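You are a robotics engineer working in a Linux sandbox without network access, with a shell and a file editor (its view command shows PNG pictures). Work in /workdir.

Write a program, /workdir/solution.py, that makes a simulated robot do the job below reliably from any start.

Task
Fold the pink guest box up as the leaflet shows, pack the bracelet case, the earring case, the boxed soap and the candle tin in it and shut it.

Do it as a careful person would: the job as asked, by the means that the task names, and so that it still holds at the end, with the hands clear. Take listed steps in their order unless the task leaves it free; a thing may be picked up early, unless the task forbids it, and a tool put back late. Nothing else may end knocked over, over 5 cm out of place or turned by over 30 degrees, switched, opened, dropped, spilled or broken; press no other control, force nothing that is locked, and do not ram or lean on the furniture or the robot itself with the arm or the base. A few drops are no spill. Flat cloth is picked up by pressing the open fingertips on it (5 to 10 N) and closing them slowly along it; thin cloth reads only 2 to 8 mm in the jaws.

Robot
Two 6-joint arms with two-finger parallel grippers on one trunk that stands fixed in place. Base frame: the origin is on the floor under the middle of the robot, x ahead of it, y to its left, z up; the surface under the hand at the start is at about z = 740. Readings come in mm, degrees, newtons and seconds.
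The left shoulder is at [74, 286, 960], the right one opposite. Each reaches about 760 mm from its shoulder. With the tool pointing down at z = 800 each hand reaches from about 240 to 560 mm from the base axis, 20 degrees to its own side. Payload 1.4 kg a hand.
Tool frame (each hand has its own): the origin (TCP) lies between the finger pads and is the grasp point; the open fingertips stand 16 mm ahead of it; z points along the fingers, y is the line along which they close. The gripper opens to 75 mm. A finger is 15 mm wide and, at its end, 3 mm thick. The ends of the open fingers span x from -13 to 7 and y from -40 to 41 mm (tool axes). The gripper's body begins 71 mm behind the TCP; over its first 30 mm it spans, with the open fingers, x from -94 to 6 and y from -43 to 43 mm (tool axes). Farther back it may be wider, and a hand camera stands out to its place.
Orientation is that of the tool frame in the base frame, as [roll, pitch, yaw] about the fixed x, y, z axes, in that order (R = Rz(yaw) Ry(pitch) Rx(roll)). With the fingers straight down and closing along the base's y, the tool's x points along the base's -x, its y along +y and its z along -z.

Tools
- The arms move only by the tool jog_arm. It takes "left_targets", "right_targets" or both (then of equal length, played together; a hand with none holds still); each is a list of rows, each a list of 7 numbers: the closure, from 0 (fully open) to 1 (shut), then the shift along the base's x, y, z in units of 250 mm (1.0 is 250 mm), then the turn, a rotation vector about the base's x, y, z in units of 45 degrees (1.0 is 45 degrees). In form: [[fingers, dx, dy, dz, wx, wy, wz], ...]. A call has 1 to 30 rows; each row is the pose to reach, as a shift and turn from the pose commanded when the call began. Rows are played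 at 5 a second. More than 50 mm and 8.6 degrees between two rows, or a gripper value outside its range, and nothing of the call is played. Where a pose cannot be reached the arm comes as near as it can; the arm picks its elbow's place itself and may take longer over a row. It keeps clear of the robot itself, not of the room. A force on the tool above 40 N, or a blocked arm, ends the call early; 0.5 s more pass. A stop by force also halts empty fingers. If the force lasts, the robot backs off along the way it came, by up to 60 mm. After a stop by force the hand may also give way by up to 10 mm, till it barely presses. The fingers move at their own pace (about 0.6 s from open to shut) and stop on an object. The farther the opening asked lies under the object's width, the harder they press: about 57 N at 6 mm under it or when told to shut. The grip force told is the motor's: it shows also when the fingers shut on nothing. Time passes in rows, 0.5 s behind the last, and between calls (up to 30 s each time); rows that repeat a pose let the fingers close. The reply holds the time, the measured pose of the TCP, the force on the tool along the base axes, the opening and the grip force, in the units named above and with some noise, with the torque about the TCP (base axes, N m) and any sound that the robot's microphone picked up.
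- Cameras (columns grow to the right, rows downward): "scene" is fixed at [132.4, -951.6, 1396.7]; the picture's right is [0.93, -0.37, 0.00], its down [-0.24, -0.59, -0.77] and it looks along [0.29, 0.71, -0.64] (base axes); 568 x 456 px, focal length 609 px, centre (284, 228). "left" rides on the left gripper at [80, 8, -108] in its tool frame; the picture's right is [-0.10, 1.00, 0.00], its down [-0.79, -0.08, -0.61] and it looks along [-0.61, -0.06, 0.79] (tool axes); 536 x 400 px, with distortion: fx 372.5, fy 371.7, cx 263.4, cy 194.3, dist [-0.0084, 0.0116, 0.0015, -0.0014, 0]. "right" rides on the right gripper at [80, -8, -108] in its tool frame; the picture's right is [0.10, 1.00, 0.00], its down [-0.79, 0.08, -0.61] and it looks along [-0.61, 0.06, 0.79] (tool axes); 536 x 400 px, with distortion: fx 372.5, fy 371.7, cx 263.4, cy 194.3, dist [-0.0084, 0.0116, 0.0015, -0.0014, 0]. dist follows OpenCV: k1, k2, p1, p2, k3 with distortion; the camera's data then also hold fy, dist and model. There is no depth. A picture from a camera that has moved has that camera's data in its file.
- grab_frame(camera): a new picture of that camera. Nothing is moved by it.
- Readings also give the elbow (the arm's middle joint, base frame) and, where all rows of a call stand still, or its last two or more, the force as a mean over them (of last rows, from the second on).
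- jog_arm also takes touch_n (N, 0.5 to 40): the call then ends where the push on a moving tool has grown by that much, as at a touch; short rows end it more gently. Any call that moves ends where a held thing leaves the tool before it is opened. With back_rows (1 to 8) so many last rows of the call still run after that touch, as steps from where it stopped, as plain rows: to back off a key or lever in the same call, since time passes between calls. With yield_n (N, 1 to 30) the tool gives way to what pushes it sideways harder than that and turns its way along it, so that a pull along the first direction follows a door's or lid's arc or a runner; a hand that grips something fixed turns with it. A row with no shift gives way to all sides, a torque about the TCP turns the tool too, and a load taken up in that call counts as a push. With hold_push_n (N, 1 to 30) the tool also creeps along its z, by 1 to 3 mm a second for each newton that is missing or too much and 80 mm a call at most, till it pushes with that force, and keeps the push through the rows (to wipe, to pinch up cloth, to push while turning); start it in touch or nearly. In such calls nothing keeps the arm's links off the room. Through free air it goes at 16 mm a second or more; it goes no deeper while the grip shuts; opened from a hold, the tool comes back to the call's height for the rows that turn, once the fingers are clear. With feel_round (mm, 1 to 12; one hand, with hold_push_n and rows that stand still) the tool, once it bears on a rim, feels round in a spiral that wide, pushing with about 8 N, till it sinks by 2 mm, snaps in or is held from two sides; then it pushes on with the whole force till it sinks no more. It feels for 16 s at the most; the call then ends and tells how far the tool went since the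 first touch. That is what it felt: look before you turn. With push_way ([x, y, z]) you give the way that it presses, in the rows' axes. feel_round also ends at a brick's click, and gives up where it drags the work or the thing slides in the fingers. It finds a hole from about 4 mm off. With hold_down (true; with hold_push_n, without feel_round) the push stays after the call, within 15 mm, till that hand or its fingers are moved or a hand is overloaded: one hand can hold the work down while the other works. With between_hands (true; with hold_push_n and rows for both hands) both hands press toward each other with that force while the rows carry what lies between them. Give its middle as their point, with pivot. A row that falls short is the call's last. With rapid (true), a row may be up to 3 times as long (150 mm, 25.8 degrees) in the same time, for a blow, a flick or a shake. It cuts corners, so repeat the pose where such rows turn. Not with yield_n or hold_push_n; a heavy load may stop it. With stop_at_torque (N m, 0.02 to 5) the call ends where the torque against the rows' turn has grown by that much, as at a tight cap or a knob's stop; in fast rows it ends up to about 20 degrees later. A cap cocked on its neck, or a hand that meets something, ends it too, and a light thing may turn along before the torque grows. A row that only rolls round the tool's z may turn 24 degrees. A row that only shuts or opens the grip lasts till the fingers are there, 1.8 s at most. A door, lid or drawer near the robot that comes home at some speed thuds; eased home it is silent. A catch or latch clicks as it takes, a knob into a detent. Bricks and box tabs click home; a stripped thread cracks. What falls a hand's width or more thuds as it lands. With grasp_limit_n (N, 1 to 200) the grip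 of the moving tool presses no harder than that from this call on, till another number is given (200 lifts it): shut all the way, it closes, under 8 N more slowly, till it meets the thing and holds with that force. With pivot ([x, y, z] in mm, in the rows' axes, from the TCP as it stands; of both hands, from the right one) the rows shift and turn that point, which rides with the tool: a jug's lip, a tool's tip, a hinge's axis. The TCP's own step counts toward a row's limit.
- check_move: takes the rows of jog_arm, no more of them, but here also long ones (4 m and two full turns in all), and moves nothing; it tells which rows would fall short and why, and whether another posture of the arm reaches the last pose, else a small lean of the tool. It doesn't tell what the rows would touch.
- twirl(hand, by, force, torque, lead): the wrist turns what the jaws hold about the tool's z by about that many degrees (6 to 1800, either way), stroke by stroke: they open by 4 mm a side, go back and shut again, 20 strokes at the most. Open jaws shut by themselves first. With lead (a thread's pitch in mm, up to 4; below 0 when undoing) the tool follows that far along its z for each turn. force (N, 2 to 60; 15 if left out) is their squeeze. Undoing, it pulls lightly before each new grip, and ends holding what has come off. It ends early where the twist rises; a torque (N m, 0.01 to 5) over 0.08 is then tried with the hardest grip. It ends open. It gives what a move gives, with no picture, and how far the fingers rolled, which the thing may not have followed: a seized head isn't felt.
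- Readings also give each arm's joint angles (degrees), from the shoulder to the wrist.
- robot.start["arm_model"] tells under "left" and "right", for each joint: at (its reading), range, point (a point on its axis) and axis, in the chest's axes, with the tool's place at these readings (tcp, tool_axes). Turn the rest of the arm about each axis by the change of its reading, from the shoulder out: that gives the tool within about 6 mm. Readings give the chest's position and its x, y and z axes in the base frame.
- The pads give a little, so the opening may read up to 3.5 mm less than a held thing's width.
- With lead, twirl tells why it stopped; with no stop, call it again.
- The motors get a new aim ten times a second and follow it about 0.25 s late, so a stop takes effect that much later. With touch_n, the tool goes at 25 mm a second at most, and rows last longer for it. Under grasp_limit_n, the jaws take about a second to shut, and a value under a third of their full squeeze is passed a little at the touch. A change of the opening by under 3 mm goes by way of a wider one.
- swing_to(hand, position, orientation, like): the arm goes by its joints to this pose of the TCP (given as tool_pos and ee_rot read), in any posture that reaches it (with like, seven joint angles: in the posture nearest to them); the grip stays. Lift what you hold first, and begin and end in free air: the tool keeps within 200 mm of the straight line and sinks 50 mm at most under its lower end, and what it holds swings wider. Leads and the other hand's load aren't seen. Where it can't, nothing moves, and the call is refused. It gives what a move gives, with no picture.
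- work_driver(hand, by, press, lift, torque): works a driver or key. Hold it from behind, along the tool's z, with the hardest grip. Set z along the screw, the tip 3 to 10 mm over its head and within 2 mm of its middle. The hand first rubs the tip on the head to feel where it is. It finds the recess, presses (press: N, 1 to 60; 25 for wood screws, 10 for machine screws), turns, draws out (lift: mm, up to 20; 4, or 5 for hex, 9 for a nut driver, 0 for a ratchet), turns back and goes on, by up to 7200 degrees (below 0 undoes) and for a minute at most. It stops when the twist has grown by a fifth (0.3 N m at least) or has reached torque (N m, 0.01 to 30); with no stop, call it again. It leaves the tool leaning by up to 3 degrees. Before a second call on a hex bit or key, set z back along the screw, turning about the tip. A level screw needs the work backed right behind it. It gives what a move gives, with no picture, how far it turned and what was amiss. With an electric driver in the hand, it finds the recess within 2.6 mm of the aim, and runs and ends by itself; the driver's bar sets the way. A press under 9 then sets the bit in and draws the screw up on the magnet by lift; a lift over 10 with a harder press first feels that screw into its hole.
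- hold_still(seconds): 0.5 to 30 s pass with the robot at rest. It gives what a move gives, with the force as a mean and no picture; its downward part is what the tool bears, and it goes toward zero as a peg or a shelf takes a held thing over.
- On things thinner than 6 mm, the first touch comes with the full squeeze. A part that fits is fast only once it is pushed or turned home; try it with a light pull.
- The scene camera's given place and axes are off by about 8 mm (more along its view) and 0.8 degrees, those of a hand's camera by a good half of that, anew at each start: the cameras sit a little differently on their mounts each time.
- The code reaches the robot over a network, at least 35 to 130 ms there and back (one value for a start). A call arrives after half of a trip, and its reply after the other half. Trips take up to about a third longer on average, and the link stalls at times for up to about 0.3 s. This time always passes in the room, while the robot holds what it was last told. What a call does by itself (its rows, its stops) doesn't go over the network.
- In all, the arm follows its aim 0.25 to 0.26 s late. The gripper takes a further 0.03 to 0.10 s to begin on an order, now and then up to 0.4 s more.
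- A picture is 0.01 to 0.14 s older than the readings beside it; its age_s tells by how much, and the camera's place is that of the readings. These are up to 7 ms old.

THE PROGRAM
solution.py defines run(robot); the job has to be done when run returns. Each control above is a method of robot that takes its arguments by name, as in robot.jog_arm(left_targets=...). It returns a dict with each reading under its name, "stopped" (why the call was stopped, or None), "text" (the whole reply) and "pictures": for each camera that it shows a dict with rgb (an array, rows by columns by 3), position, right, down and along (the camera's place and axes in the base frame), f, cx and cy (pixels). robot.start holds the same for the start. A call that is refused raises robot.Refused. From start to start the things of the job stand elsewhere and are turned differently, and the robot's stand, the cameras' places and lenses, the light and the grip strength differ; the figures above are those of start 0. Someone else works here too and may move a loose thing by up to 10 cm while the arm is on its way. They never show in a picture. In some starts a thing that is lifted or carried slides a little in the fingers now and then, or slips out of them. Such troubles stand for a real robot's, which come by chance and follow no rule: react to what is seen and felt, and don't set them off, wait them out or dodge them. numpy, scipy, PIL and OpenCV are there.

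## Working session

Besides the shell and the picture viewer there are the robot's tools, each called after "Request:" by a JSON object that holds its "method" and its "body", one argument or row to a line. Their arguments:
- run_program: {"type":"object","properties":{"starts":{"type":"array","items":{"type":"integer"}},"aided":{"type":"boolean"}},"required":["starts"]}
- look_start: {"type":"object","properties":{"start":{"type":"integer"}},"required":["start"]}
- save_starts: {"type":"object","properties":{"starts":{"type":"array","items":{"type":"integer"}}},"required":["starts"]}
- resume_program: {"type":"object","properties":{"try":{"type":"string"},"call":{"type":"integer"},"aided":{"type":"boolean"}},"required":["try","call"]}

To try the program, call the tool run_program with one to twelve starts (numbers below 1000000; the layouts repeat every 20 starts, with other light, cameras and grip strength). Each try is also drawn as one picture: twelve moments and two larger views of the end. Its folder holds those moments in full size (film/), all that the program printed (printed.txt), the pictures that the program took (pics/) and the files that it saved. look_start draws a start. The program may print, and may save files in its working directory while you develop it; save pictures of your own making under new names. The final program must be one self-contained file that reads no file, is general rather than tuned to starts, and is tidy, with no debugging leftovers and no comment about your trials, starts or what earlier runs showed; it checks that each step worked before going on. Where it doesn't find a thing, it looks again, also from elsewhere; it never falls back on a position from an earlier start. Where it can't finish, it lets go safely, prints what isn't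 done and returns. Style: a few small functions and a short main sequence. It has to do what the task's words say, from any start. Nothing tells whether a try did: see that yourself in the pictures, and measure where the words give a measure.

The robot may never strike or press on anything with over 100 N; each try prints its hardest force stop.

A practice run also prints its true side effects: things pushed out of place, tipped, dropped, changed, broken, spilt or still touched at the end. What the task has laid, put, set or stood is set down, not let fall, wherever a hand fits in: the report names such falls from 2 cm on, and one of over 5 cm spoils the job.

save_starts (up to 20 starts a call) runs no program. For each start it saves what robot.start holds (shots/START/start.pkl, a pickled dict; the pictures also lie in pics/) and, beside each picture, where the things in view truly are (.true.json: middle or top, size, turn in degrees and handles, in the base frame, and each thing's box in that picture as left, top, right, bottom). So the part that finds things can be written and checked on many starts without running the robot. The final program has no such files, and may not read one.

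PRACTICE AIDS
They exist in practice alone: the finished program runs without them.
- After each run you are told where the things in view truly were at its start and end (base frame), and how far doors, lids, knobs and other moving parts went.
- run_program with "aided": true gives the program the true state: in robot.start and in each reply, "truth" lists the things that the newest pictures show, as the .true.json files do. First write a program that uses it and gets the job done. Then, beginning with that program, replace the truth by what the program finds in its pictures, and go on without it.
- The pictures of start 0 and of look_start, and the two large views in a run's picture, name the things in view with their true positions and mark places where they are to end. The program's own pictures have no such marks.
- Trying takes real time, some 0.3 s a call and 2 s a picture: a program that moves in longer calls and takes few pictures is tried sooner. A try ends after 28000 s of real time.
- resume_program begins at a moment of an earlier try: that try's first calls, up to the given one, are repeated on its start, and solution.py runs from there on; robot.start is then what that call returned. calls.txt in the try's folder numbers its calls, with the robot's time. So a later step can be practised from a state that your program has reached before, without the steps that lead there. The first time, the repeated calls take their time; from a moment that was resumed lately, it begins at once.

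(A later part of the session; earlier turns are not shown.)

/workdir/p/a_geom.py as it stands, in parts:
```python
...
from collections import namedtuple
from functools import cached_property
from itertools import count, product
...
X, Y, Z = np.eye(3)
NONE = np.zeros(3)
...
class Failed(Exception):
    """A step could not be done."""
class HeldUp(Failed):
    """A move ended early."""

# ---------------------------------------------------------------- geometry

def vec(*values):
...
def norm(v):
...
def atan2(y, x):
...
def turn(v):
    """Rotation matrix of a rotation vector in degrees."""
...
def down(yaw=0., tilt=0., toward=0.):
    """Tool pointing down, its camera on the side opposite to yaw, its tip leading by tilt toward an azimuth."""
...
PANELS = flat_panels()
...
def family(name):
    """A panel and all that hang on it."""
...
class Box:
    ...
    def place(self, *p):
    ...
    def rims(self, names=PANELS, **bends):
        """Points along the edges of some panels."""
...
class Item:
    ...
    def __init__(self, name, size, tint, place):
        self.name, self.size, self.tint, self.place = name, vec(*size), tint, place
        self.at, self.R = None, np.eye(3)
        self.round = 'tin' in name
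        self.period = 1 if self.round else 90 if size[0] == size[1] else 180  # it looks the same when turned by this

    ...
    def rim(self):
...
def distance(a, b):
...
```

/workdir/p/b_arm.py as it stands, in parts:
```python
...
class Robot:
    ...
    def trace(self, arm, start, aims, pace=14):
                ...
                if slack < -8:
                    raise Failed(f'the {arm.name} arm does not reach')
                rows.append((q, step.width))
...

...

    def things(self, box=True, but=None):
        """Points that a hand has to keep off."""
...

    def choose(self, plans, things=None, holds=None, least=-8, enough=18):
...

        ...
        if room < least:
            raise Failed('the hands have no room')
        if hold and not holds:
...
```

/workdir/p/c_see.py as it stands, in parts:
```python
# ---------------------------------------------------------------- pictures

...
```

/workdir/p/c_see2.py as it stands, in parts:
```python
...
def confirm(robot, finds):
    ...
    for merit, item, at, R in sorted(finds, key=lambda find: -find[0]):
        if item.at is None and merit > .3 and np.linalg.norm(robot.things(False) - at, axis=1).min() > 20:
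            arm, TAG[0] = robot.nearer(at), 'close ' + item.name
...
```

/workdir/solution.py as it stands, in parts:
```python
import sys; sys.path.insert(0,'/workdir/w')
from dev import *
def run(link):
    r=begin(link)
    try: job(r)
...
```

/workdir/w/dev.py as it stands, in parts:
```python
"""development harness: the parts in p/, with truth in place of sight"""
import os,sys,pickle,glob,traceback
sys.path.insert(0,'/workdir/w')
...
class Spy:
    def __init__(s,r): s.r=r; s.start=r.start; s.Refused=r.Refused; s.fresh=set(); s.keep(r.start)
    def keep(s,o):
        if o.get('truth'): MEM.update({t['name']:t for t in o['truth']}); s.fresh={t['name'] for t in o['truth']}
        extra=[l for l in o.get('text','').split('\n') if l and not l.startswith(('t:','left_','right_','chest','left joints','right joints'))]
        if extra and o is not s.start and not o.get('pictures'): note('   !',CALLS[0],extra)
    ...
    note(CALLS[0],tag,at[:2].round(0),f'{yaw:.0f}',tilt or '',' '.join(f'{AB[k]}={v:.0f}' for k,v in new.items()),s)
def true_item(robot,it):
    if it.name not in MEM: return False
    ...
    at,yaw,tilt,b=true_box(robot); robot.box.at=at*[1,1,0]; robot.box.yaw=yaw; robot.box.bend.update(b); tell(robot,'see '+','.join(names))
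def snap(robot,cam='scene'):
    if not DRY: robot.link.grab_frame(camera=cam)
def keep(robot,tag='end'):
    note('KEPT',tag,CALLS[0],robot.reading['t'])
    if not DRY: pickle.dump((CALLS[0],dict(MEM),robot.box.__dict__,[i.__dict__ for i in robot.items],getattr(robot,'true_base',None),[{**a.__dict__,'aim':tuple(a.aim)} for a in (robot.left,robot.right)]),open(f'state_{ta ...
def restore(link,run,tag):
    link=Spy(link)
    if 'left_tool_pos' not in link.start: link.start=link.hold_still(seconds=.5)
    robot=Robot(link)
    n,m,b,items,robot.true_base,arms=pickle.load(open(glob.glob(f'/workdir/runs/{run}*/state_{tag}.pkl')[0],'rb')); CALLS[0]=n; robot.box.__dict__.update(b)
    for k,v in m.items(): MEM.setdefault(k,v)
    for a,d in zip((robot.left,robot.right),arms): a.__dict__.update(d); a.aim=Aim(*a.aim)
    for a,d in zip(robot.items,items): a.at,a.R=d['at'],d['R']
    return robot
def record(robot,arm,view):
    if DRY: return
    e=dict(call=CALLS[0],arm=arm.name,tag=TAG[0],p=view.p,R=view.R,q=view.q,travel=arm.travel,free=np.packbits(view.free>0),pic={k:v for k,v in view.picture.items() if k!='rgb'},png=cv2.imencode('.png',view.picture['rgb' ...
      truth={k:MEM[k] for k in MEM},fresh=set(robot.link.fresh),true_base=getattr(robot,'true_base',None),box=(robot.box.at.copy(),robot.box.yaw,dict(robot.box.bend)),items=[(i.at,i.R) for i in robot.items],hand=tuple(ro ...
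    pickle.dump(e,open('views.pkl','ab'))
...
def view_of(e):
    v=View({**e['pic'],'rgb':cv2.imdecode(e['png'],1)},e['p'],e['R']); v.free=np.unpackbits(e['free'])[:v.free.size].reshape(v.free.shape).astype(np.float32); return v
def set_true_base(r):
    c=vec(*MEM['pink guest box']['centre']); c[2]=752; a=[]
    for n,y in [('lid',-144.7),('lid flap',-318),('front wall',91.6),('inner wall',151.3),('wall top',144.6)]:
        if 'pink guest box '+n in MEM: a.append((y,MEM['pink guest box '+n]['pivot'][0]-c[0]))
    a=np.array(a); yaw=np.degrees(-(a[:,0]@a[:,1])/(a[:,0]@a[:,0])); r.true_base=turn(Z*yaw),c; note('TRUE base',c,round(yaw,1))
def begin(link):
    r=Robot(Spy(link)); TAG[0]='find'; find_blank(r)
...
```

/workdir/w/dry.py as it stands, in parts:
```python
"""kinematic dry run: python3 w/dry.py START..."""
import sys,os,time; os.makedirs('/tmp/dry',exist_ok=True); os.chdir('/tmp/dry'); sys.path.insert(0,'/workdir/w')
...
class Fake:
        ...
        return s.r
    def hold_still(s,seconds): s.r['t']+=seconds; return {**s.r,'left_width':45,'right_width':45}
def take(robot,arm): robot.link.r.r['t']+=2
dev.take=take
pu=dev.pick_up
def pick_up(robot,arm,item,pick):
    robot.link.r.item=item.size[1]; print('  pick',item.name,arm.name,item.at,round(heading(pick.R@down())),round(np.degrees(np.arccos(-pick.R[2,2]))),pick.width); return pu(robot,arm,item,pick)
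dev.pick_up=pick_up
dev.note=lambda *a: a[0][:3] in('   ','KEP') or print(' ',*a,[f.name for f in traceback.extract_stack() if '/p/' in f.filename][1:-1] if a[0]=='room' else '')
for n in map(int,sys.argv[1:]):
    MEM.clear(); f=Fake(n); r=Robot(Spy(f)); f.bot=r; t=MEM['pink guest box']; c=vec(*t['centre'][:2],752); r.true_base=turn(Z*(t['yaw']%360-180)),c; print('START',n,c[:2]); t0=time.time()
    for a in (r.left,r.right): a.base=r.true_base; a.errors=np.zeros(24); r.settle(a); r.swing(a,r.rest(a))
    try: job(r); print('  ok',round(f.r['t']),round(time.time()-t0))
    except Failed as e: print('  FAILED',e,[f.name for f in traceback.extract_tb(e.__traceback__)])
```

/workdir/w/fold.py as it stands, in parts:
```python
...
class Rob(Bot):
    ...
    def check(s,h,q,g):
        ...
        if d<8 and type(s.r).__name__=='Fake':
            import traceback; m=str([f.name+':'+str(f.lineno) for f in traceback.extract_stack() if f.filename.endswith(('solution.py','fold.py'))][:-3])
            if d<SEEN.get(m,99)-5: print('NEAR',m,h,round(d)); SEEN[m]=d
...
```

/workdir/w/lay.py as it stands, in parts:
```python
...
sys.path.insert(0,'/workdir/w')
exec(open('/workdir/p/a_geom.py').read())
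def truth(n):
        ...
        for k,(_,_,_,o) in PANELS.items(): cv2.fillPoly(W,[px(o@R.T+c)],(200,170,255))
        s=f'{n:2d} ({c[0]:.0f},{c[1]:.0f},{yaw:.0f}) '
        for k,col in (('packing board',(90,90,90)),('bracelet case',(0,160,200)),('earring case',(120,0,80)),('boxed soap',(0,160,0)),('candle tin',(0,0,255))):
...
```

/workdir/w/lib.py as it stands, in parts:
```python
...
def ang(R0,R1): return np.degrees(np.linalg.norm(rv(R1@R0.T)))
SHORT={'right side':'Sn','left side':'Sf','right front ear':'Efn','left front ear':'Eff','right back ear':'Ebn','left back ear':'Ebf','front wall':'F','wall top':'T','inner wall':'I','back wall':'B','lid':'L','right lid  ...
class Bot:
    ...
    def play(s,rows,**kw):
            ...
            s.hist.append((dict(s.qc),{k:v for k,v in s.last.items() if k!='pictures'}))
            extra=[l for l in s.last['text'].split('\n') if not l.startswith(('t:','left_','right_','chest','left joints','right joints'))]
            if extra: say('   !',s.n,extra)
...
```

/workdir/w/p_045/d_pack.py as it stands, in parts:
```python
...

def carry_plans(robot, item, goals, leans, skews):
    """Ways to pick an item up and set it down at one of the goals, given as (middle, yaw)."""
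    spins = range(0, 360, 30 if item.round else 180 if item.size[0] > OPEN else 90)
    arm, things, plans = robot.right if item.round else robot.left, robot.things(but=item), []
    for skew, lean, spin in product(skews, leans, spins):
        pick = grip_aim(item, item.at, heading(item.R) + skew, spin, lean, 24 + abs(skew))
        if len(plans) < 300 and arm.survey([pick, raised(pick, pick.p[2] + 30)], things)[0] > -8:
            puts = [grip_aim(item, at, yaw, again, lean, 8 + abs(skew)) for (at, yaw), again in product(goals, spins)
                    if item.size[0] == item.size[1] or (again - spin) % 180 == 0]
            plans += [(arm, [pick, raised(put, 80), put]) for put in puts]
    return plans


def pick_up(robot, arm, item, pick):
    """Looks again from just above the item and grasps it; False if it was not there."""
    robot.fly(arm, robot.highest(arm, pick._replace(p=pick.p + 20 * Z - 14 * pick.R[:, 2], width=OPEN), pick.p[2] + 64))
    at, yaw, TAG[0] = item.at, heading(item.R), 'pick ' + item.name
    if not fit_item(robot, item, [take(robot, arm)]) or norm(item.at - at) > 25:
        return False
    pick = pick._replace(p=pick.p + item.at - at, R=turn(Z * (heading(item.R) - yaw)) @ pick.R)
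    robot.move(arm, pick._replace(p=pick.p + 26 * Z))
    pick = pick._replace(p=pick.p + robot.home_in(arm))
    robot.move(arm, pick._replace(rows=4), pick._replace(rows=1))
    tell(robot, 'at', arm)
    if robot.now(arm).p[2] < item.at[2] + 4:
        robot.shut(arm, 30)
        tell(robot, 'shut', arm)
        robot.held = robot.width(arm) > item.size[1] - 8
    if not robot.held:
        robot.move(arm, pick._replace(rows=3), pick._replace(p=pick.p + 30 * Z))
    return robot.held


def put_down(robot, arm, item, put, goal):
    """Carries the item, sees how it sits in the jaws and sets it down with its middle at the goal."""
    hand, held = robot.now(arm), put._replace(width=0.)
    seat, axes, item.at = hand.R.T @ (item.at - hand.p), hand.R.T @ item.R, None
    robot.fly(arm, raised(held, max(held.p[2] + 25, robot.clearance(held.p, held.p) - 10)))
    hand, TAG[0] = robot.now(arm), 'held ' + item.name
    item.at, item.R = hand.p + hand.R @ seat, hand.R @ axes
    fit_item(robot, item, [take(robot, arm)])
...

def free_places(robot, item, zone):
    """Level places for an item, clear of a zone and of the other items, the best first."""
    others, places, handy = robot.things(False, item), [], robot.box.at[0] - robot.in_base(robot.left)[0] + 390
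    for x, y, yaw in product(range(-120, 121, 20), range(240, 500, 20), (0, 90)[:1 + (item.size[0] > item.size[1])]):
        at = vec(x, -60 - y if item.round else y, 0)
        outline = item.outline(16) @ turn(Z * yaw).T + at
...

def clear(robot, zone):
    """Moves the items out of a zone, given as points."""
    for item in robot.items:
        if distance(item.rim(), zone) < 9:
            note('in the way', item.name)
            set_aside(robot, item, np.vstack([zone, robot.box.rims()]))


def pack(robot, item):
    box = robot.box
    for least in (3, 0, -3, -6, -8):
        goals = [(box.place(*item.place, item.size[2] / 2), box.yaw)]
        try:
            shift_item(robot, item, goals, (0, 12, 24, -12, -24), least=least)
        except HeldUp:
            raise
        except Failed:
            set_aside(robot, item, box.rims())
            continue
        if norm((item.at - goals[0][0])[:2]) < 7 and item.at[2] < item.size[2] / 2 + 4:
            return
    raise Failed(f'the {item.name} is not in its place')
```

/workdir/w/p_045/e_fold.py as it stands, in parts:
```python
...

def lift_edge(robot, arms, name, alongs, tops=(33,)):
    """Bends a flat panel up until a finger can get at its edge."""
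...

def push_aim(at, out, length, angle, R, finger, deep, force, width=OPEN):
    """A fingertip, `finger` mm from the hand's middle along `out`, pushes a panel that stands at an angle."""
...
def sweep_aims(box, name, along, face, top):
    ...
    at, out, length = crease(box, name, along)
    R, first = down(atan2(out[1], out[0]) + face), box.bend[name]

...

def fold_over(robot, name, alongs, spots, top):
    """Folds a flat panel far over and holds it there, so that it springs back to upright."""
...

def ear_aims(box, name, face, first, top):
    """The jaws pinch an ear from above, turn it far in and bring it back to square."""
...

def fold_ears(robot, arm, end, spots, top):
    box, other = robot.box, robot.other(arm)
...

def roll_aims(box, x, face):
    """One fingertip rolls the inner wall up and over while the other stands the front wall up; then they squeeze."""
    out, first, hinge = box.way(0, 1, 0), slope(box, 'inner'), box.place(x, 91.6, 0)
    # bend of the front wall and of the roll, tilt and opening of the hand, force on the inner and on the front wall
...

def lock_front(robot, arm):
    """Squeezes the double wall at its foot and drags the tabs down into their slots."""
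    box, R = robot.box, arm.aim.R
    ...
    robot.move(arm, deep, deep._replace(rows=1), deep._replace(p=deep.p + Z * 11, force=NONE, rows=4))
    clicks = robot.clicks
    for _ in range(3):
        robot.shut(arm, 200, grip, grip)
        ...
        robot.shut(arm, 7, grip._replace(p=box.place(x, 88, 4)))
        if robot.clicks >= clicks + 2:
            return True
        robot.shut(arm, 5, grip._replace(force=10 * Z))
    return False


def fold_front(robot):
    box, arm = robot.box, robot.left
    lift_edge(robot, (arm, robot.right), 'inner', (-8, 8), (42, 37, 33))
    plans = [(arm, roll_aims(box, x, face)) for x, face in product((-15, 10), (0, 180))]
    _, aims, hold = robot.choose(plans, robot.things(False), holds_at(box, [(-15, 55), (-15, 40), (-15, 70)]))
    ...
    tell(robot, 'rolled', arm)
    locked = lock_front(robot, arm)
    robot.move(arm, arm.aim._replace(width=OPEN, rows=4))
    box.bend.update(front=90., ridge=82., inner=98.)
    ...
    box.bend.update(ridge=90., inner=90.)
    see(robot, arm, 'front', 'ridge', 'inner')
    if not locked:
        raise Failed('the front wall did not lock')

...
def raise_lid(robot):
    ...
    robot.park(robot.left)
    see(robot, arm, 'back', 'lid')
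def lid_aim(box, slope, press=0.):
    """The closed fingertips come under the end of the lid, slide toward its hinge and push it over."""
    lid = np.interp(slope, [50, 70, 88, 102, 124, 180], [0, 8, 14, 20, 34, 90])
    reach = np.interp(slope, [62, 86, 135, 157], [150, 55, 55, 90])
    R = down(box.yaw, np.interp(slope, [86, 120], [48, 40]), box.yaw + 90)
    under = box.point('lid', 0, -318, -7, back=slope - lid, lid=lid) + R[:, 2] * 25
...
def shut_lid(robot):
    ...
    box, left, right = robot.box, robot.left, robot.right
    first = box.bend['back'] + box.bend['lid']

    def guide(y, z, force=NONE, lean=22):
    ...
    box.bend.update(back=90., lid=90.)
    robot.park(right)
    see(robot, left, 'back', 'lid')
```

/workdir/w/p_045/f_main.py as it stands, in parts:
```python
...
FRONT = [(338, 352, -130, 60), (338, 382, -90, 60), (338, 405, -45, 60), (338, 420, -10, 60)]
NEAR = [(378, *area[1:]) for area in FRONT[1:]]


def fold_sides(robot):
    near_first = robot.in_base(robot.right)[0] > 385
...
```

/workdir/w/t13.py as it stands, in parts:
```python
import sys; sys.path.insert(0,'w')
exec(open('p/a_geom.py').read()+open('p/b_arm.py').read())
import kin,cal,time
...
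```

```bash
cd /workdir; python3 - <<'E'
def sub(f,*pairs):
    s=open(f).read()
    for a,b in pairs:
        assert s.count(a)==1,(f,s.count(a),a)
        s=s.replace(a,b)
    open(f,'w').write(s)
def cut(f,a,b,new):
    s=open(f).read(); i=s.index(a); j=s.index(b,i) if b else len(s); open(f,'w').write(s[:i]+new+s[j:])
sub('p/a_geom.py',('''# ---------------------------------------------------------------- geometry''','''class NoRoom(Failed):
    """The hands cannot get at something where it is."""


# ---------------------------------------------------------------- geometry'''),
("        self.at, self.R = None, np.eye(3)\n","        self.at, self.R = None, np.eye(3)\n        self.seat = None  # its middle and axes in the hand that holds it\n"))
sub('p/b_arm.py',("raise Failed('the hands have no room')","raise NoRoom('the hands have no room')"),
("raise Failed(f'the {arm.name} arm does not reach')","raise NoRoom(f'the {arm.name} arm does not reach')"))
sub('p/c_see2.py',("merit > .3 and np.linalg.norm(robot.things(False) - at, axis=1).min() > 20:","merit > (.3 if distance(robot.things(False), at[None]) > 16 else .55):"))
cut('p/d_pack.py','def carry_plans','def free_places','''def carry_plans(robot, item, goals, leans, skews):
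    """Ways to pick an item up and set it down at one of the goals, given as (middle, yaw)."""
    spins = range(0, 360, 30 if item.round else 180 if item.size[0] > OPEN else 90)
    arms, things, plans = {robot.nearer(item.at + Y * d): 0 for d in (0, -120, 120)}, robot.things(but=item), []
    for skew, lean, spin, arm in product(skews, leans, spins, arms):
        pick = grip_aim(item, item.at, heading(item.R) + skew, spin, lean, 24 + abs(skew))
        if len(plans) < 300 and arm.survey([pick, raised(pick, pick.p[2] + 30)], things)[0] > -8:
            puts = [grip_aim(item, at, yaw, again, lean, 8 + abs(skew)) for (at, yaw), again in product(goals, spins)
                    if item.period < 180 or (again - spin) % 180 == 0]
            plans += [(arm, [pick, raised(put, 80), put]) for put in puts]
    return plans


def grips(robot, arm, item):
    return robot.width(arm) > item.size[1] - 8


def pick_up(robot, arm, item, pick):
    """Looks again from just above the item and grasps it; False if it was not there."""
    robot.fly(arm, robot.highest(arm, pick._replace(p=pick.p + 20 * Z - 14 * pick.R[:, 2], width=OPEN), pick.p[2] + 64))
    at, yaw, TAG[0] = item.at, heading(item.R), 'pick ' + item.name
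    if not fit_item(item, take(robot, arm)) or norm(item.at - at) > 25:
        return False
    pick = pick._replace(p=pick.p + item.at - at, R=turn(Z * (heading(item.R) - yaw) * (not item.round)) @ pick.R)
    robot.move(arm, pick._replace(p=pick.p + 26 * Z))
    pick = pick._replace(p=pick.p + robot.home_in(arm))
    robot.move(arm, pick._replace(rows=4), pick._replace(rows=1))
    tell(robot, 'at', arm)
    if robot.now(arm).p[2] < item.at[2] + 4:
        robot.shut(arm, 30)
        tell(robot, 'shut', arm)
        if grips(robot, arm, item):
            hand = robot.now(arm)
            item.seat, item.at, robot.holder = (hand.R.T @ (item.at - hand.p), hand.R.T @ item.R), None, arm
            return True
    robot.move(arm, pick._replace(rows=3), pick._replace(p=pick.p + 30 * Z))
    return False


def follow(item, hand):
    item.at, item.R = hand.p + hand.R @ item.seat[0], hand.R @ item.seat[1]


def put_down(robot, arm, item, put):
    """Carries the item, sees how it sits in the jaws and sets it down; False if it is then not seen there."""
    held = put._replace(width=0.)
    robot.fly(arm, raised(held, max(held.p[2] + 25, robot.clearance(held.p, held.p) - 10)))
    if not grips(robot, arm, item):
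        raise HeldUp(f'the {item.name} slipped out')
    hand, TAG[0] = robot.now(arm), 'held ' + item.name
    follow(item, hand)
    fit_item(item, take(robot, arm), (8, 8, 7, 6, 6, 6))
    item.seat, item.at = (hand.R.T @ (item.at - hand.p), hand.R.T @ item.R), None
    note('   seat', item.seat[0])
    held = held._replace(p=put.p + 4.5 * Z - held.R @ item.seat[0])
    robot.move(arm, held._replace(p=held.p + 30 * Z))
    held = held._replace(p=held.p + robot.home_in(arm))
    robot.move(arm, held._replace(p=held.p + 8 * Z), held._replace(force=-4 * Z, rows=4))
    tell(robot, 'down', arm)
    follow(item, robot.now(arm))
    item.R, robot.holder, put = turn(Z * heading(item.R)), None, held._replace(width=put.width)
    robot.move(arm, put._replace(rows=3), put._replace(rows=1), raised(put, 70))
    robot.move(arm, raised(put, 70)._replace(width=OPEN, rows=2))
    TAG[0] = 'put ' + item.name
    return fit_item(item, take(robot, arm))


def shift_item(robot, item, goals, leans, skews=(0,), least=-8):
    """Tries to pick an item up and set it down at one of the goals; ends knowing where it then is."""
    plans = carry_plans(robot, item, goals, leans, skews)
    arm, (pick, _, put), _ = robot.choose(plans, robot.things(but=item), least=least, enough=9)
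    try:
        if pick_up(robot, arm, item, pick) and put_down(robot, arm, item, put):
            return
    except HeldUp:
        item.at = robot.now(arm).p
        robot.wait(1)
        robot.holder = robot.holder if grips(robot, arm, item) else None
        robot.free()
        if robot.holder:
            put_down(robot, arm, item, pick)
    find_again(robot, item, item.at)


''')
cut('p/d_pack.py','def clear(',None,'''def clear(robot, zone):
    """Moves the items out of a zone, given as points."""
    for item, _ in product(robot.items, range(4)):
        if distance(item.rim(), zone) < 9 and not is_packed(robot.box, item):
            note('in the way', item.name)
            set_aside(robot, item, np.vstack([zone, robot.box.rims()]))


def is_packed(box, item):
    """Whether an item lies low in the box and leaves room for the lid's wings and flap."""
    x, y, z = ((item.rim() - box.at) @ turn(Z * box.yaw)).T
    return abs(x).max() < 78 and -90 < y.min() and y.max() < 78 and z.max() < 51


def pack(robot, item):
    """Puts an item in its place in the box, by way of a handier place if it has to be gripped anew."""
    box, least = robot.box, 3
    goal = box.place(*item.place, item.size[2] / 2)
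    for tries in range(9):
        if is_packed(box, item) and norm(item.at - goal) < 8 + 4 * tries:
            return
        try:
            shift_item(robot, item, [(goal, box.yaw)], (0, 12, 24, -12, -24), least=least)
        except NoRoom:
            if is_packed(box, item):
                return
            least -= 3
            if norm(item.at - goal) > 150:
                set_aside(robot, item, box.rims())
    raise Failed(f'the {item.name} is not in its place')
''')
sub('p/d_pack.py',
("robot.box.at[0] - robot.in_base(robot.left)[0] + 390","robot.box.at[0] - robot.in_base(robot.nearer(item.at))[0] + 390"),
("at = vec(x, -60 - y if item.round else y, 0)","at = vec(x, y if robot.nearer(item.at) is robot.left else -60 - y, 0)"))

cut('p/e_fold.py','def lift_edge','def push_aim','''def flick(robot, arms, name, alongs, tops=(33,)):
    """Tries to bend a flat panel up a little, so that a finger can get at its edge."""
    box = robot.box
    at, out, length = crease(box, name, 0)
    clear(robot, np.array([at + out * (length + d) + np.cross(out, Z) * a for d in (5, 20, 32) for a in range(-35, 36, 10)]))
    plans = [(arm, flick_aims(box, name, -along * arm.sign, face * arm.sign, top))
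             for top, arm, along, face in product(tops, arms, alongs, (90, -90))]
    arm, aims, _ = robot.choose(plans, robot.things(False))
    robot.fly(arm, aims[0])
    try:
        robot.move(arm, *aims[1:3])
        robot.shut(arm, 13, aims[3])
        robot.play(arm, [(q, 0.) for q, _ in robot.trace(arm, aims[3], aims[4:7])], rapid=True)
        robot.wait(1)
        tell(robot, 'held', arm)
        if robot.width(arm) > 32:
            box.bend[name] = 20.
            robot.wait(2.5)
        arm.aim = aims[6]._replace(width=robot.width(arm))
        robot.move(arm, aims[7]._replace(width=min(OPEN, arm.aim.width + 4)), *aims[8:])
    except HeldUp:
        robot.free()
    see(robot, arm, name)


''')
sub('p/e_fold.py',
("R, first = down(atan2(out[1], out[0]) + face), box.bend[name]","R, first = down(atan2(out[1], out[0]) + face), max(14, box.bend[name] - 8)"),
("slope(box, 'inner'), box.place(x, 91.6, 0)","np.clip(slope(box, 'inner') - 3, 12, 24), box.place(x, 91.6, 0)"))
cut('p/e_fold.py','def fold_over','def ear_aims','''def sweep(robot, name, alongs, spots, top):
    """Folds a raised panel far over and holds it there, while the other hand holds the blank down."""
    box = robot.box
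    plans = [(arm, sweep_aims(box, name, -along * arm.sign, face * arm.sign, top))
             for arm, along, face in product((robot.right, robot.left), alongs, (90, -90))]
    swept = np.vstack([box.rims(family(name), **{name: bend}) for bend in (90, (90 + top) / 2, top)])
    arm, aims, hold = robot.choose(plans, robot.things(False), holds_at(box, spots, swept))
    robot.park(robot.other(arm))
    robot.fly(arm, aims[0])
    press(robot, robot.other(arm), hold)
    robot.move(arm, *aims[1:-7])
    tell(robot, 'top', arm)
    robot.wait(4)
    robot.move(arm, *aims[-7:])
    box.bend.update({**dict.fromkeys(family(name), -30.), name: top * KEEPS})
    robot.park(robot.other(arm))
    see(robot, arm, *family(name))


def is_set(box, name, top):
    """Whether a crease keeps about as much as it should after being folded to an angle."""
    return box.bend[name] > top * KEEPS - 9


def fold_up(robot, name, alongs, spots, top):
    """Folds a flat panel so far over that it springs back to upright."""
    least = 16
    for _ in range(14):
        if is_set(robot.box, name, top):
            return
        if robot.box.bend[name] < least:
            flick(robot, (robot.right, robot.left), name, alongs)
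            least = min(least - 1, 16)
        else:
            sweep(robot, name, alongs, spots, top)
            least = 30
    raise Failed(f'the {name} would not stay up')


''')
cut('p/e_fold.py','def fold_ears','def roll_aims','''def turn_ear(robot, arm, name, spots, top):
    """Turns an ear in; the other hand holds the blank down, and stays if it does so already."""
    box, other = robot.box, robot.other(arm)
    plans = [(arm, ear_aims(box, name, face, first, top)) for first, face in product(range(0, 70, 8), (90, -90))]
    try:
        _, aims, hold = robot.choose(plans, holds=None if other.aim.force.any() else holds_at(box, spots), least=9)
    except NoRoom:
        robot.park(other)
        _, aims, hold = robot.choose(plans, holds=holds_at(box, spots))
    if hold:
        robot.fly(arm, raised(aims[0], 90))
        press(robot, other, hold)
    robot.fly(arm, aims[0])
    robot.shut(arm, 20, aims[1]._replace(rows=4))
    robot.move(arm, *aims[2:-9])
    tell(robot, 'top', arm)
    robot.wait(3.5)
    robot.move(arm, *aims[-9:], aims[-1]._replace(width=24.), aims[-1]._replace(width=24.))
    box.bend[name] = top * KEEPS


def fold_ears(robot, arm, end, spots, top):
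    names = [f'{side} {end} ear' for side in ('far', 'near')]
    robot.park(robot.other(arm))
    see(robot, arm, 'far side', 'near side', *names)
    for name, _ in product(names, range(3)):
        if not is_set(robot.box, name, top):
            turn_ear(robot, arm, name, spots, top)
            see(robot, arm, PANELS[name][0], name)
    robot.park_both(arm)
    if not all(is_set(robot.box, name, top) for name in names):
        raise Failed(f'the {end} ears would not stay in')


def bring(robot, areas, least=-90, most=100):
    """Slides the box by a standing side into one of some areas (x and y ranges for the arms).

    It ends between least and most mm ahead of the middle of the board."""
    box, B = robot.box, robot.right.to_world()[0]
    for _ in range(4):
        here = robot.in_base(robot.right)[:2]
        handy = here - X[:2] * (box.at @ B[:, 0])
        ranges = [(vec(max(x0, handy[0] + least), y0), vec(min(x1, handy[0] + most), y1)) for x0, x1, y0, y1 in areas]
        goals = [(np.clip(handy, low + 4, np.maximum(low, high - 4)), max(low[0] - high[0], 0)) for low, high in ranges]
        goal, _ = min(goals, key=lambda goal: norm((goal[0] - handy) * (1, 1.5)) + 20 * goal[1])
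        if norm(goal - here) < 6 or any(((low - 3 < here) & (here < high + 3)).all() for low, high in ranges):
            return
        shift = B[:, :2] @ (goal - here) * (1, 1, 0)
        note('bring', here, shift)
        clear(robot, np.vstack([box.rims() + shift * k for k in np.linspace(.2, 1, 8)]))
        sides = [x for name, x in (('far side', 88), ('near side', -88)) if box.bend[name] > 60]
        plans = [(arm, [Aim(box.place(x, y, 18) + d, down(box.yaw + face), 36.) for d in (NONE, shift * (1 + 5 / norm(shift)))])
                 for arm, y, x, face in product((robot.right, robot.left), (-55, -20, 20), sides, (90, -90))]
        arm, (start, end), _ = robot.choose(plans)
        robot.fly(arm, start)
        robot.shut(arm, 20)
        robot.move(arm, end._replace(width=0.), end._replace(width=0., rows=1), end._replace(rows=2), pace=8)
        box.at = box.at + shift
        see(robot, arm, *(name for name in ('far side', 'near side') if box.bend[name] > 60))


def lift_inner_wall(robot):
    for tries in range(11):
        if slope(robot.box, 'inner') > max(17 - tries, 12):
            return
        flick(robot, (robot.left, robot.right), 'inner', (-8, 8), (42, 37, 33))
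    raise Failed('the inner wall would not come up')


''')
sub('p/e_fold.py',
("    lift_edge(robot, (arm, robot.right), 'inner', (-8, 8), (42, 37, 33))\n","    see(robot, arm, 'inner')\n    lift_inner_wall(robot)\n"),
("    locked = lock_front(robot, arm)\n","    lock_front(robot, arm)\n"),
("    see(robot, arm, 'front', 'ridge', 'inner')\n    if not locked:\n","    see(robot, arm, 'front')\n    if box.bend['front'] < 82:\n"),
("    clicks = robot.clicks\n",""),
("        if robot.clicks >= clicks + 2:\n            return True\n","        if robot.clicks >= 2:\n            return\n"),
("force=10 * Z))\n    return False\n","force=10 * Z))\n"),
("    box, arm = robot.box, robot.left\n    see(","    box, arm, robot.clicks = robot.box, robot.left, 0\n    see("),
("    see(robot, arm, 'back', 'lid')\n","    see(robot, arm, 'back', 'lid')\n    if box.bend['back'] + box.bend['lid'] < 18:\n        raise Failed('the back wall would not stay up')\n\n\n"),
("    robot.park(right)\n    see(robot, left, 'back', 'lid')\n","    box.bend.update({'flap': 90., 'far wing': 90., 'near wing': 90.})\n    robot.park(right)\n    see(robot, left, 'back', 'lid')\n    robot.park(left)\n    if box.bend['back'] + box.bend['lid'] < 174:\n        raise Failed('the lid did not stay shut')\n"),
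("    first = box.bend['back'] + box.bend['lid']\n","    see(robot, left, 'back', 'lid')\n    first = box.bend['back'] + box.bend['lid']\n"))
sub('p/b_arm.py',('''    def things(self''','''    def park_both(self, first):
        for arm in (first, self.other(first)):
            self.park(arm)

    def things(self'''))
cut('p/f_main.py','def fold_sides',None,'''def get_ready(robot):
    """Finds the blank, calibrates the arms on it and finds the items."""
    if robot.right.card is None:
        TAG[0] = 'find'
        find_blank(robot)
        set_true_base(robot)
        robot.park_both(robot.left)
        for arm in (robot.left, robot.right):
            TAG[0] = 'cal'
            calibrate(robot, arm)
            robot.park(arm)


def fold_sides(robot):
    box, sides = robot.box, [('near side', NEAR), ('far side', FRONT)]
    for name, areas in sides[::1 if robot.in_base(robot.right)[0] > 385 else -1]:
        if not is_set(box, name, 155):
            if max(box.bend['near side'], box.bend['far side']) > 60:
                bring(robot, areas)
            fold_up(robot, name, (66, 75, 50, 20, -10), [(0, 82), (20, 82), (0, 110), (20, 125), (55, 95)], 155)


def fold_back_ears(robot):
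    bring(robot, FRONT)
    fold_ears(robot, robot.right, 'back', [(0, 82), (0, 110)], 158)


def fold_front_ears(robot):
    lift_inner_wall(robot)
    bring(robot, FRONT)
    fold_ears(robot, robot.left, 'front', [(-15, 55), (-15, 120)], 140)


def fold_wings_and_flap(robot):
    wings = [('far wing', 336, -90, 58, 160), ('near wing', 378, -75, 100, 160)][::1 if robot.box.at[0] < 58 else -1]
    for name, nearest, least, most, top in wings + [('flap', 380, -90, 100, 115)]:
        if not is_set(robot.box, name, top):
            bring(robot, [(nearest, 420, -40, 60)], least, most)
            fold_up(robot, name, (0, 20, -20), [(0, -50), (0, -25), (0, 0)], top)


def pack_all(robot):
    for item in robot.items:
        pack(robot, item)


# What is done, by which function, and which creases may have changed when it fails.
STEPS = [('finding the blank', get_ready, None),
         ('finding the items', find_items, None),
         ('folding the sides', fold_sides, [family('near side'), family('far side')]),
         ('folding the back ears', fold_back_ears, []),
         ('folding the front ears', fold_front_ears, [['inner']]),
         ('locking the front wall', fold_front, []),
         ('folding the wings and the flap', fold_wings_and_flap, [['near wing'], ['far wing'], ['flap']]),
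         ('raising the back wall', raise_lid, [['back', 'lid']]),
         ('packing the items', pack_all, [[]]),
         ('shutting the lid', shut_lid, [])]


def attempt(robot, step, creases):
    """Does a step; where it fails, frees the hands, looks afresh and tries again.  Gives the last trouble, if any."""
    trouble = None
    for _ in range(4):
        try:
            if trouble:
                note('RETRY', repr(trouble), [f.name for f in traceback.extract_tb(trouble.__traceback__)])
                tell(robot, 'retry')
                robot.free()
            if trouble and creases is not None:
                robot.park_both(robot.left)
                for names in creases:
                    see(robot, robot.nearer(robot.box.rims(names or ['floor']).mean(0)), *names)
                find_items(robot)
                if isinstance(trouble, NoRoom):
                    bring(robot, MIDDLE)
            step(robot)
            keep(robot, step.__name__)
            return None
        except Failed as error:
            trouble = error
    return trouble


def run(link):
    robot = Robot(link)
    for number, (_, step, creases) in enumerate(STEPS):
        trouble = attempt(robot, step, creases)
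        if trouble:
            with suppress(Failed):
                robot.free()
            print(f'Stopped, since {trouble}.  Not done:', '; '.join(what for what, _, _ in STEPS[number:]))
            return
''')
sub('p/f_main.py',("for area in FRONT[1:]]\n","for area in FRONT[1:]]\nMIDDLE = [(380, 392, -15, 15)]\n"))
sub('p/a_geom.py',("from functools","from contextlib import suppress\nfrom functools"))

cut('w/dev.py','def true_item','def snap(','''BOT=[None]
def spotted(it,at,R,how,*scores):
    r=BOT[0]; s=''
    if it.name in MEM and hasattr(r,'true_base'):
        a,T,tilt=item_truth(MEM,r.true_base,it.name); s=f"err {at-a} {(heading(R)-heading(T)+it.period/2)%it.period-it.period/2:.0f} tilt {np.degrees(np.arccos(R[2,2])):.0f}/{tilt}"+' (old)'*(it.name not in r.link.fresh)
    note('   ',how,it.name[:8],at.round(0),*(f'{v:.2f}' for v in scores),s)
def seen(robot,box,names,share,known):
    s=' '.join(f'{AB[n]}={box.bend[n]:.0f}' for n in names); head=f'{CALLS[0]} see {box.at[:2].round(0)} {box.yaw:.1f} q{share:.2f}'
    if 'pink guest box' in MEM:
        at,yaw,tilt,b=box_truth(MEM,robot.true_base)
        if b.get('ridge',0)<60: b['inner']=b.get('inner',0)+b.get('ridge',0)
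        s=f'err {(box.at-at)[:2]} {box.yaw-yaw:.1f} '+' '.join(f'{AB[n]}={box.bend[n]:.0f}/{b.get(n,np.nan):.0f}' for n in names)
    note(head,s)
''')
cut('w/dev.py','def keep(','def record(','''def keep(robot,tag='end'):
    note('KEPT',tag,CALLS[0],robot.reading['t'],'cpu',round(time.process_time()))
    if not DRY: pickle.dump((CALLS[0],dict(MEM),robot.box.__dict__,[i.__dict__ for i in robot.items],getattr(robot,'true_base',None),[{**a.__dict__,'aim':tuple(a.aim)} for a in (robot.left,robot.right)]),open(f'state_{tag}.pkl','wb'))
def restore(link,run,tag):
    link=Spy(link)
    if 'left_tool_pos' not in link.start: link.start=link.hold_still(seconds=.5)
    robot=BOT[0]=Robot(link)
    n,m,b,items,robot.true_base,arms=pickle.load(open(glob.glob(f'/workdir/runs/{run}*/state_{tag}.pkl')[0],'rb')); CALLS[0]=n; robot.box.__dict__.update(b)
    for k,v in m.items(): MEM.setdefault(k,v)
    for a,d in zip((robot.left,robot.right),arms): a.__dict__.update(d); a.aim=Aim(*a.aim)
    for a,d in zip(robot.items,items): a.at,a.R=d['at'],d['R']
    return robot
''')
cut('w/dev.py','def begin(',None,'''def go(r,first=0,last=99):
    for what,step,creases in STEPS[first:last]:
        trouble=attempt(r,step,creases)
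        if trouble:
            note('FAILED',what,repr(trouble),[f.name for f in traceback.extract_tb(trouble.__traceback__)]); tell(r,'end'); keep(r,'failed')
            with suppress(Failed): r.free()
            return False
    note('DONE'); return True
def begin(link):
    BOT[0]=Robot(Spy(link)); return BOT[0]
''')
sub('w/dev.py',("import os,sys,","import time,os,sys,"),("def set_true_base(r):\n","def set_true_base(r):\n    if not MEM: return\n"),
("not l.startswith(('t:',","not l.startswith(('stops so far','t:',"),
("items=[(i.at,i.R) for i in robot.items],","items=[(i.at,i.R) for i in robot.items],card=arm.card,"),
("astype(np.float32); return v","astype(np.float32); v.card=e.get('card'); return v"))
sub('w/dry.py',("dev.take=take\n",'''dev.take=take
dev.fit_box=lambda box,views,names:(box,1)
def tk(robot,arm):
    robot.link.r.r['t']+=2; v=type('V',(),{})(); v.p=arm.aim.p+arm.aim.R@(arm.mount[0]-TIP); return v
dev.take=tk; dev.fit_item=lambda *a:True; dev.seen=lambda *a:0
def find(r):
    for it in r.items:
        if it.at is None: it.at,it.R,_=item_truth(MEM,r.true_base,it.name)
dev.find_items=find; STEPS[1]=('items',find,None)
'''),
("    try: job(r); print('  ok',round(f.r['t']),round(time.time()-t0))\n    except Failed as e: print('  FAILED',e,[f.name for f in traceback.extract_tb(e.__traceback__)])","    go(r,1); print('  t',round(f.r['t']),round(time.time()-t0))"),
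("    def hold_still(s,seconds): s.r['t']+=seconds; return {**s.r,","    def hold_still(s,seconds): s.r['t']+=seconds; return {**s.r,'text':'',"))
open('solution.py','w').write('''import sys; sys.path.insert(0,'/workdir/w')
import dev
def run(link): dev.go(dev.begin(link))
''')
E
(python3 w/dry.py 17 0 > /tmp/d1.txt 2>&1 &  python3 w/dry.py 19 11 > /tmp/d2.txt 2>&1; wait); cat /tmp/d1.txt /tmp/d2.txt | cut -c1-200
```

```text
Traceback (most recent call last):
  File "/workdir/w/dry.py", line 3, in <module>
    from dev import *
  File "/workdir/w/dev.py", line 14
    note('KEPT',tag,CALLS[0],robot.reading['t'],'cpu',round(time.process_time()))
    ^^^^
IndentationError: expected an indented block after function definition on line 13
Traceback (most recent call last):
  File "/workdir/w/dry.py", line 3, in <module>
    from dev import *
  File "/workdir/w/dev.py", line 14
    note('KEPT',tag,CALLS[0],robot.reading['t'],'cpu',round(time.process_time()))
    ^^^^
IndentationError: expected an indented block after function definition on line 13Traceback (most recent call last):
  File "<stdin>", line 427, in <module>
  File "<stdin>", line 4, in sub
AssertionError: ('w/dev.py', 0, "not l.startswith(('t:',")
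```

```bash
cd /workdir; cat > w/dev.py <<'E'
"""development harness: the parts in p/, with logging against the truth"""
import time,os,sys,pickle,glob,traceback
sys.path.insert(0,'/workdir/w')
for f in sorted(glob.glob('/workdir/p/*.py')): exec(compile(open(f).read(),f,'exec'))
np.set_printoptions(precision=1,suppress=True,linewidth=200)
LOG=open('log.txt','a') if 'runs' in os.getcwd() else sys.stdout
def note(*a): print(*a,file=LOG,flush=True)
NAMES={'right side':'near side','left side':'far side','right front ear':'near front ear','left front ear':'far front ear','right back ear':'near back ear','left back ear':'far back ear','front wall':'front','wall top':'ridge','inner wall':'inner','back wall':'back','lid':'lid','right lid wing':'near wing','left lid wing':'far wing','lid flap':'flap'}
AB={'near side':'Sn','far side':'Sf','near front ear':'Efn','far front ear':'Eff','near back ear':'Ebn','far back ear':'Ebf','front':'F','ridge':'T','inner':'I','back':'B','lid':'L','near wing':'Wn','far wing':'Wf','flap':'P'}
MEM={}; CALLS=[0]; TAG=['']; DRY='/tmp' in os.getcwd(); BOT=[None]; SHOWN={}
class Spy:
    def __init__(s,r): s.r=r; s.start=r.start; s.Refused=r.Refused; s.fresh=set(); s.take(r.start)
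    def take(s,o):
        if o.get('truth'): MEM.update({t['name']:t for t in o['truth']}); s.fresh={t['name'] for t in o['truth']}
        extra=[l for l in o.get('text','').split('\n') if l and not l.startswith(('stops so far','t:','left_','right_','chest','left joints','right joints'))]
        if extra and o is not s.start and not o.get('pictures'): note('   !',CALLS[0],extra)
        return o
    def __getattr__(s,k):
        def f(**kw):
            CALLS[0]+=1; return s.take(getattr(s.r,k)(**kw))
        return f
def box_truth(M,base,fresh=None):
    B,c=base; t=M['pink guest box']; at=B.T@(vec(*t['centre'])-c); yaw=(t['yaw']-atan2(B[1,0],B[0,0]))%360-180
    return at,yaw,t['tilt'],{v:M['pink guest box '+k]['now'] for k,v in NAMES.items() if 'pink guest box '+k in (M if fresh is None else fresh)}
def item_truth(M,base,name):
    B,c=base; t=M[name]; return B.T@(vec(*t['centre'])-c),turn(Z*(t['yaw']-atan2(B[1,0],B[0,0]))),t['tilt']
def true_box(robot): return box_truth(MEM,robot.true_base,robot.link.fresh)
def tell(robot,tag='',arm=None):
    if DRY: return
    s=''
    if arm: n=robot.now(arm); s=f"| {arm.name[0]} {n.p.round(0)} off {(n.p-arm.aim.p).round(0)} w {n.width:.0f}"
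    if 'pink guest box' not in MEM or not hasattr(robot,'true_base'): return note(CALLS[0],tag,s)
    at,yaw,tilt,b=true_box(robot)
    new={k:v for k,v in b.items() if abs(v-SHOWN.get(k,0))>1.5}; SHOWN.update(new)
    note(CALLS[0],tag,at[:2].round(0),f'{yaw:.0f}',tilt or '',' '.join(f'{AB[k]}={v:.0f}' for k,v in new.items()),s)
def spotted(it,at,R,how,*scores):
    r=BOT[0]; s=''
    if it.name in MEM and hasattr(r,'true_base'):
        a,T,tilt=item_truth(MEM,r.true_base,it.name); s=f"err {at-a} {(heading(R)-heading(T)+it.period/2)%it.period-it.period/2:.0f} tilt {np.degrees(np.arccos(R[2,2])):.0f}/{tilt}"+' (old)'*(it.name not in r.link.fresh)
    note('   ',how,it.name[:8],at.round(0),*(f'{v:.2f}' for v in scores),s)
def seen(robot,box,names,share,known):
    s=' '.join(f'{AB[n]}={box.bend[n]:.0f}' for n in names); head=f'{CALLS[0]} see {box.at[:2].round(0)} {box.yaw:.1f} q{share:.2f}'
    if 'pink guest box' in MEM:
        at,yaw,tilt,b=box_truth(MEM,robot.true_base)
        if b.get('ridge',0)<60: b['inner']=b.get('inner',0)+b.get('ridge',0)
        s=f'err {(box.at-at)[:2]} {box.yaw-yaw:.1f} '+' '.join(f'{AB[n]}={box.bend[n]:.0f}/{b.get(n,np.nan):.0f}' for n in names)
    note(head,s)
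def snap(robot,cam='scene'):
    if not DRY and SNAP: robot.link.grab_frame(camera=cam)
SNAP=False
def keep(robot,tag='end'):
    note('KEPT',tag,CALLS[0],robot.reading['t'],'cpu',round(time.process_time()))
    if not DRY: pickle.dump((CALLS[0],dict(MEM),robot.box.__dict__,[i.__dict__ for i in robot.items],getattr(robot,'true_base',None),[{**a.__dict__,'aim':a.aim and tuple(a.aim)} for a in (robot.left,robot.right)]),open(f'state_{tag}.pkl','wb'))
def restore(link,run,tag):
    link=Spy(link)
    if 'left_tool_pos' not in link.start: link.start=link.hold_still(seconds=.5)
    robot=BOT[0]=Robot(link)
    n,m,b,items,robot.true_base,arms=pickle.load(open(glob.glob(f'/workdir/runs/{run}*/state_{tag}.pkl')[0],'rb')); CALLS[0]=n; robot.box.__dict__.update(b)
    for k,v in m.items(): MEM.setdefault(k,v)
    for a,d in zip((robot.left,robot.right),arms): a.__dict__.update(d); a.aim=Aim(*a.aim)
    for a,d in zip(robot.items,items): a.at,a.R=d['at'],d['R']
    return robot
def record(robot,arm,view):
    if DRY: return
    e=dict(call=CALLS[0],arm=arm.name,tag=TAG[0],p=view.p,R=view.R,q=view.q,travel=arm.travel,free=np.packbits(view.free>0),pic={k:v for k,v in view.picture.items() if k!='rgb'},png=cv2.imencode('.png',view.picture['rgb'])[1],
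      truth={k:MEM[k] for k in MEM},fresh=set(robot.link.fresh),true_base=getattr(robot,'true_base',None),box=(robot.box.at.copy(),robot.box.yaw,dict(robot.box.bend)),items=[(i.at,i.R) for i in robot.items],card=arm.card,hand=tuple(robot.now(arm)))
    pickle.dump(e,open('views.pkl','ab'))
def load(run):
    out=[]; f=open(glob.glob(f'/workdir/runs/{run}/views.pkl')[0],'rb')
    while True:
        try: out.append(pickle.load(f))
        except EOFError: return out
def view_of(e):
    v=View({**e['pic'],'rgb':cv2.imdecode(e['png'],1)},e['p'],e['R']); v.free=np.unpackbits(e['free'])[:v.free.size].reshape(v.free.shape).astype(np.float32); v.card=e.get('card'); return v
def set_true_base(r):
    if not MEM: return
    c=vec(*MEM['pink guest box']['centre']); c[2]=752; a=[]
    for n,y in [('lid',-144.7),('lid flap',-318),('front wall',91.6),('inner wall',151.3),('wall top',144.6)]:
        if 'pink guest box '+n in MEM: a.append((y,MEM['pink guest box '+n]['pivot'][0]-c[0]))
    a=np.array(a); yaw=np.degrees(-(a[:,0]@a[:,1])/(a[:,0]@a[:,0])); r.true_base=turn(Z*yaw),c; note('TRUE base',c,round(yaw,1))
def go(r,first=0,last=99):
    for what,step,creases in STEPS[first:last]:
        trouble=attempt(r,step,creases)
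        if trouble:
            note('FAILED',what,repr(trouble),[f.name for f in traceback.extract_tb(trouble.__traceback__)]); tell(r,'end'); keep(r,'failed')
            with suppress(Failed): r.free()
            return False
    note('DONE'); return True
def begin(link):
    BOT[0]=Robot(Spy(link)); return BOT[0]
E
python3 - <<'E'
def sub(f,*pairs):
    s=open(f).read()
    for a,b in pairs:
        assert s.count(a)==1,(f,s.count(a),a)
        s=s.replace(a,b)
    open(f,'w').write(s)
sub('w/dry.py',("dev.take=take\n",'''dev.fit_box=lambda box,views,names:(box,1)
def tk(robot,arm):
    robot.link.r.r['t']+=2; v=type('V',(),{})(); v.p=arm.aim.p+arm.aim.R@(arm.mount[0]-TIP); return v
dev.take=tk; dev.fit_item=lambda *a:True; dev.seen=lambda *a:0
def find(r):
    for it in r.items:
        if it.at is None: it.at,it.R,_=item_truth(MEM,r.true_base,it.name)
dev.find_items=find; STEPS[1]=('items',find,None)
'''),
("    try: job(r); print('  ok',round(f.r['t']),round(time.time()-t0))\n    except Failed as e: print('  FAILED',e,[f.name for f in traceback.extract_tb(e.__traceback__)])","    go(r,1); print('  t',round(f.r['t']),round(time.time()-t0))"),
("    def hold_still(s,seconds): s.r['t']+=seconds; return {**s.r,","    def hold_still(s,seconds): s.r['t']+=seconds; return {**s.r,'text':'',"))
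open('solution.py','w').write('''import sys; sys.path.insert(0,'/workdir/w')
import dev
def run(link): dev.go(dev.begin(link))
''')
E
(python3 w/dry.py 17 0 > /tmp/d1.txt 2>&1 &  python3 w/dry.py 19 11 > /tmp/d2.txt 2>&1; wait); cat /tmp/d1.txt /tmp/d2.txt | cut -c1-200
```

```text
START 17 [348. -28.]
  bring [348. -28.] [30.  0.  0.] 
  pick bracelet case left [130. 368.   8.] 69 0 64.0
  pick earring case left [-70. 465.   1.] 86 24 70.0
  pick boxed soap left [-138.  208.    8.] -30 0 75.0
  pick candle tin right [  18. -529.    1.] 57 0 75.0
TIGHT ['shut_lid', 'fly'] right [  1.  95. 126.  -3.]
  DONE 
  t 694 47
START 0 [ 433. -181.]
  bring [ 433. -181.] [-85.95  53.51   0.  ] 
  in the way earring case 
  pick earring case left [-53.43 253.11  10.  ] 20 0 70.0
  bring [ 348. -126.] [66.42 91.17  0.  ] 
  pick bracelet case left [-101.67  381.28    8.  ] -39 12 64.0
  pick earring case left [-39.97 479.16   1.31] 0 24 70.0
  pick boxed soap left [ 30.34 381.59   8.  ] -37 12 75.0
  pick candle tin right [   7.45 -426.93   10.  ] -133 0 75.0
TIGHT ['shut_lid', 'fly'] right [  1. 117. 132.  -8.]
  DONE 
  t 740 50
START 19 [498. -78.]
  bring [498. -78.] [-82.  72.   0.] 
  in the way boxed soap 
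  pick boxed soap left [-105.  268.    8.] -125 0 75.0
  bring [416.  -6.] [7. 0. 0.] 
TIGHT ['raise_lid', 'park', 'fly'] left [ 13. -10. 108.   5.]
  pick bracelet case left [130. 374.   8.] 0 24 64.0
  room None -inf ['pack_all', 'pack', 'shift_item']
  pick earring case left [142. 203.  10.] 108 30 75.0
  pick earring case left [-100.21  259.     10.35] 75 24 70.0
  pick boxed soap left [-99.99 379.28   8.3 ] 90 12 75.0
  pick candle tin right [  13. -432.   10.] -143 0 75.0
TIGHT ['shut_lid', 'fly'] right [  1. 117. 139.  -8.]
  DONE 
  t 779 55
START 11 [ 290. -166.]
  bring [ 290. -166.] [89.38 78.45  0.  ] 
  in the way earring case 
  pick earring case left [ 28.06 289.55  10.  ] -135 0 70.0
  in the way earring case 
  pick earring case left [119.66 339.1   10.33] -90 0 70.0
TIGHT ['fold_front_ears', 'fold_ears', 'turn_ear', 'fly'] left [ -4.  29. 190.  56.]
  room left -13.13 ['fold_front_ears', 'fold_ears', 'turn_ear']
  bring [378. -86.] [ 4.87 49.92  0.  ] 
  bring [382. -36.] [-41.99   0.73   0.  ] 
  bring [340. -36.] [43.99 -0.77  0.  ] 
  pick bracelet case left [-70.62 423.3    7.  ] -5 0 64.0
  pick earring case left [119.67 358.98  10.33] 0 24 70.0
  pick boxed soap left [ 44.36 421.29   8.  ] 3 12 75.0
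  pick candle tin right [  19.25 -444.4    10.  ] -157 0 75.0
TIGHT ['shut_lid', 'fly'] right [  0.  30. 126.  -6.]
  DONE 
  t 807 53
```

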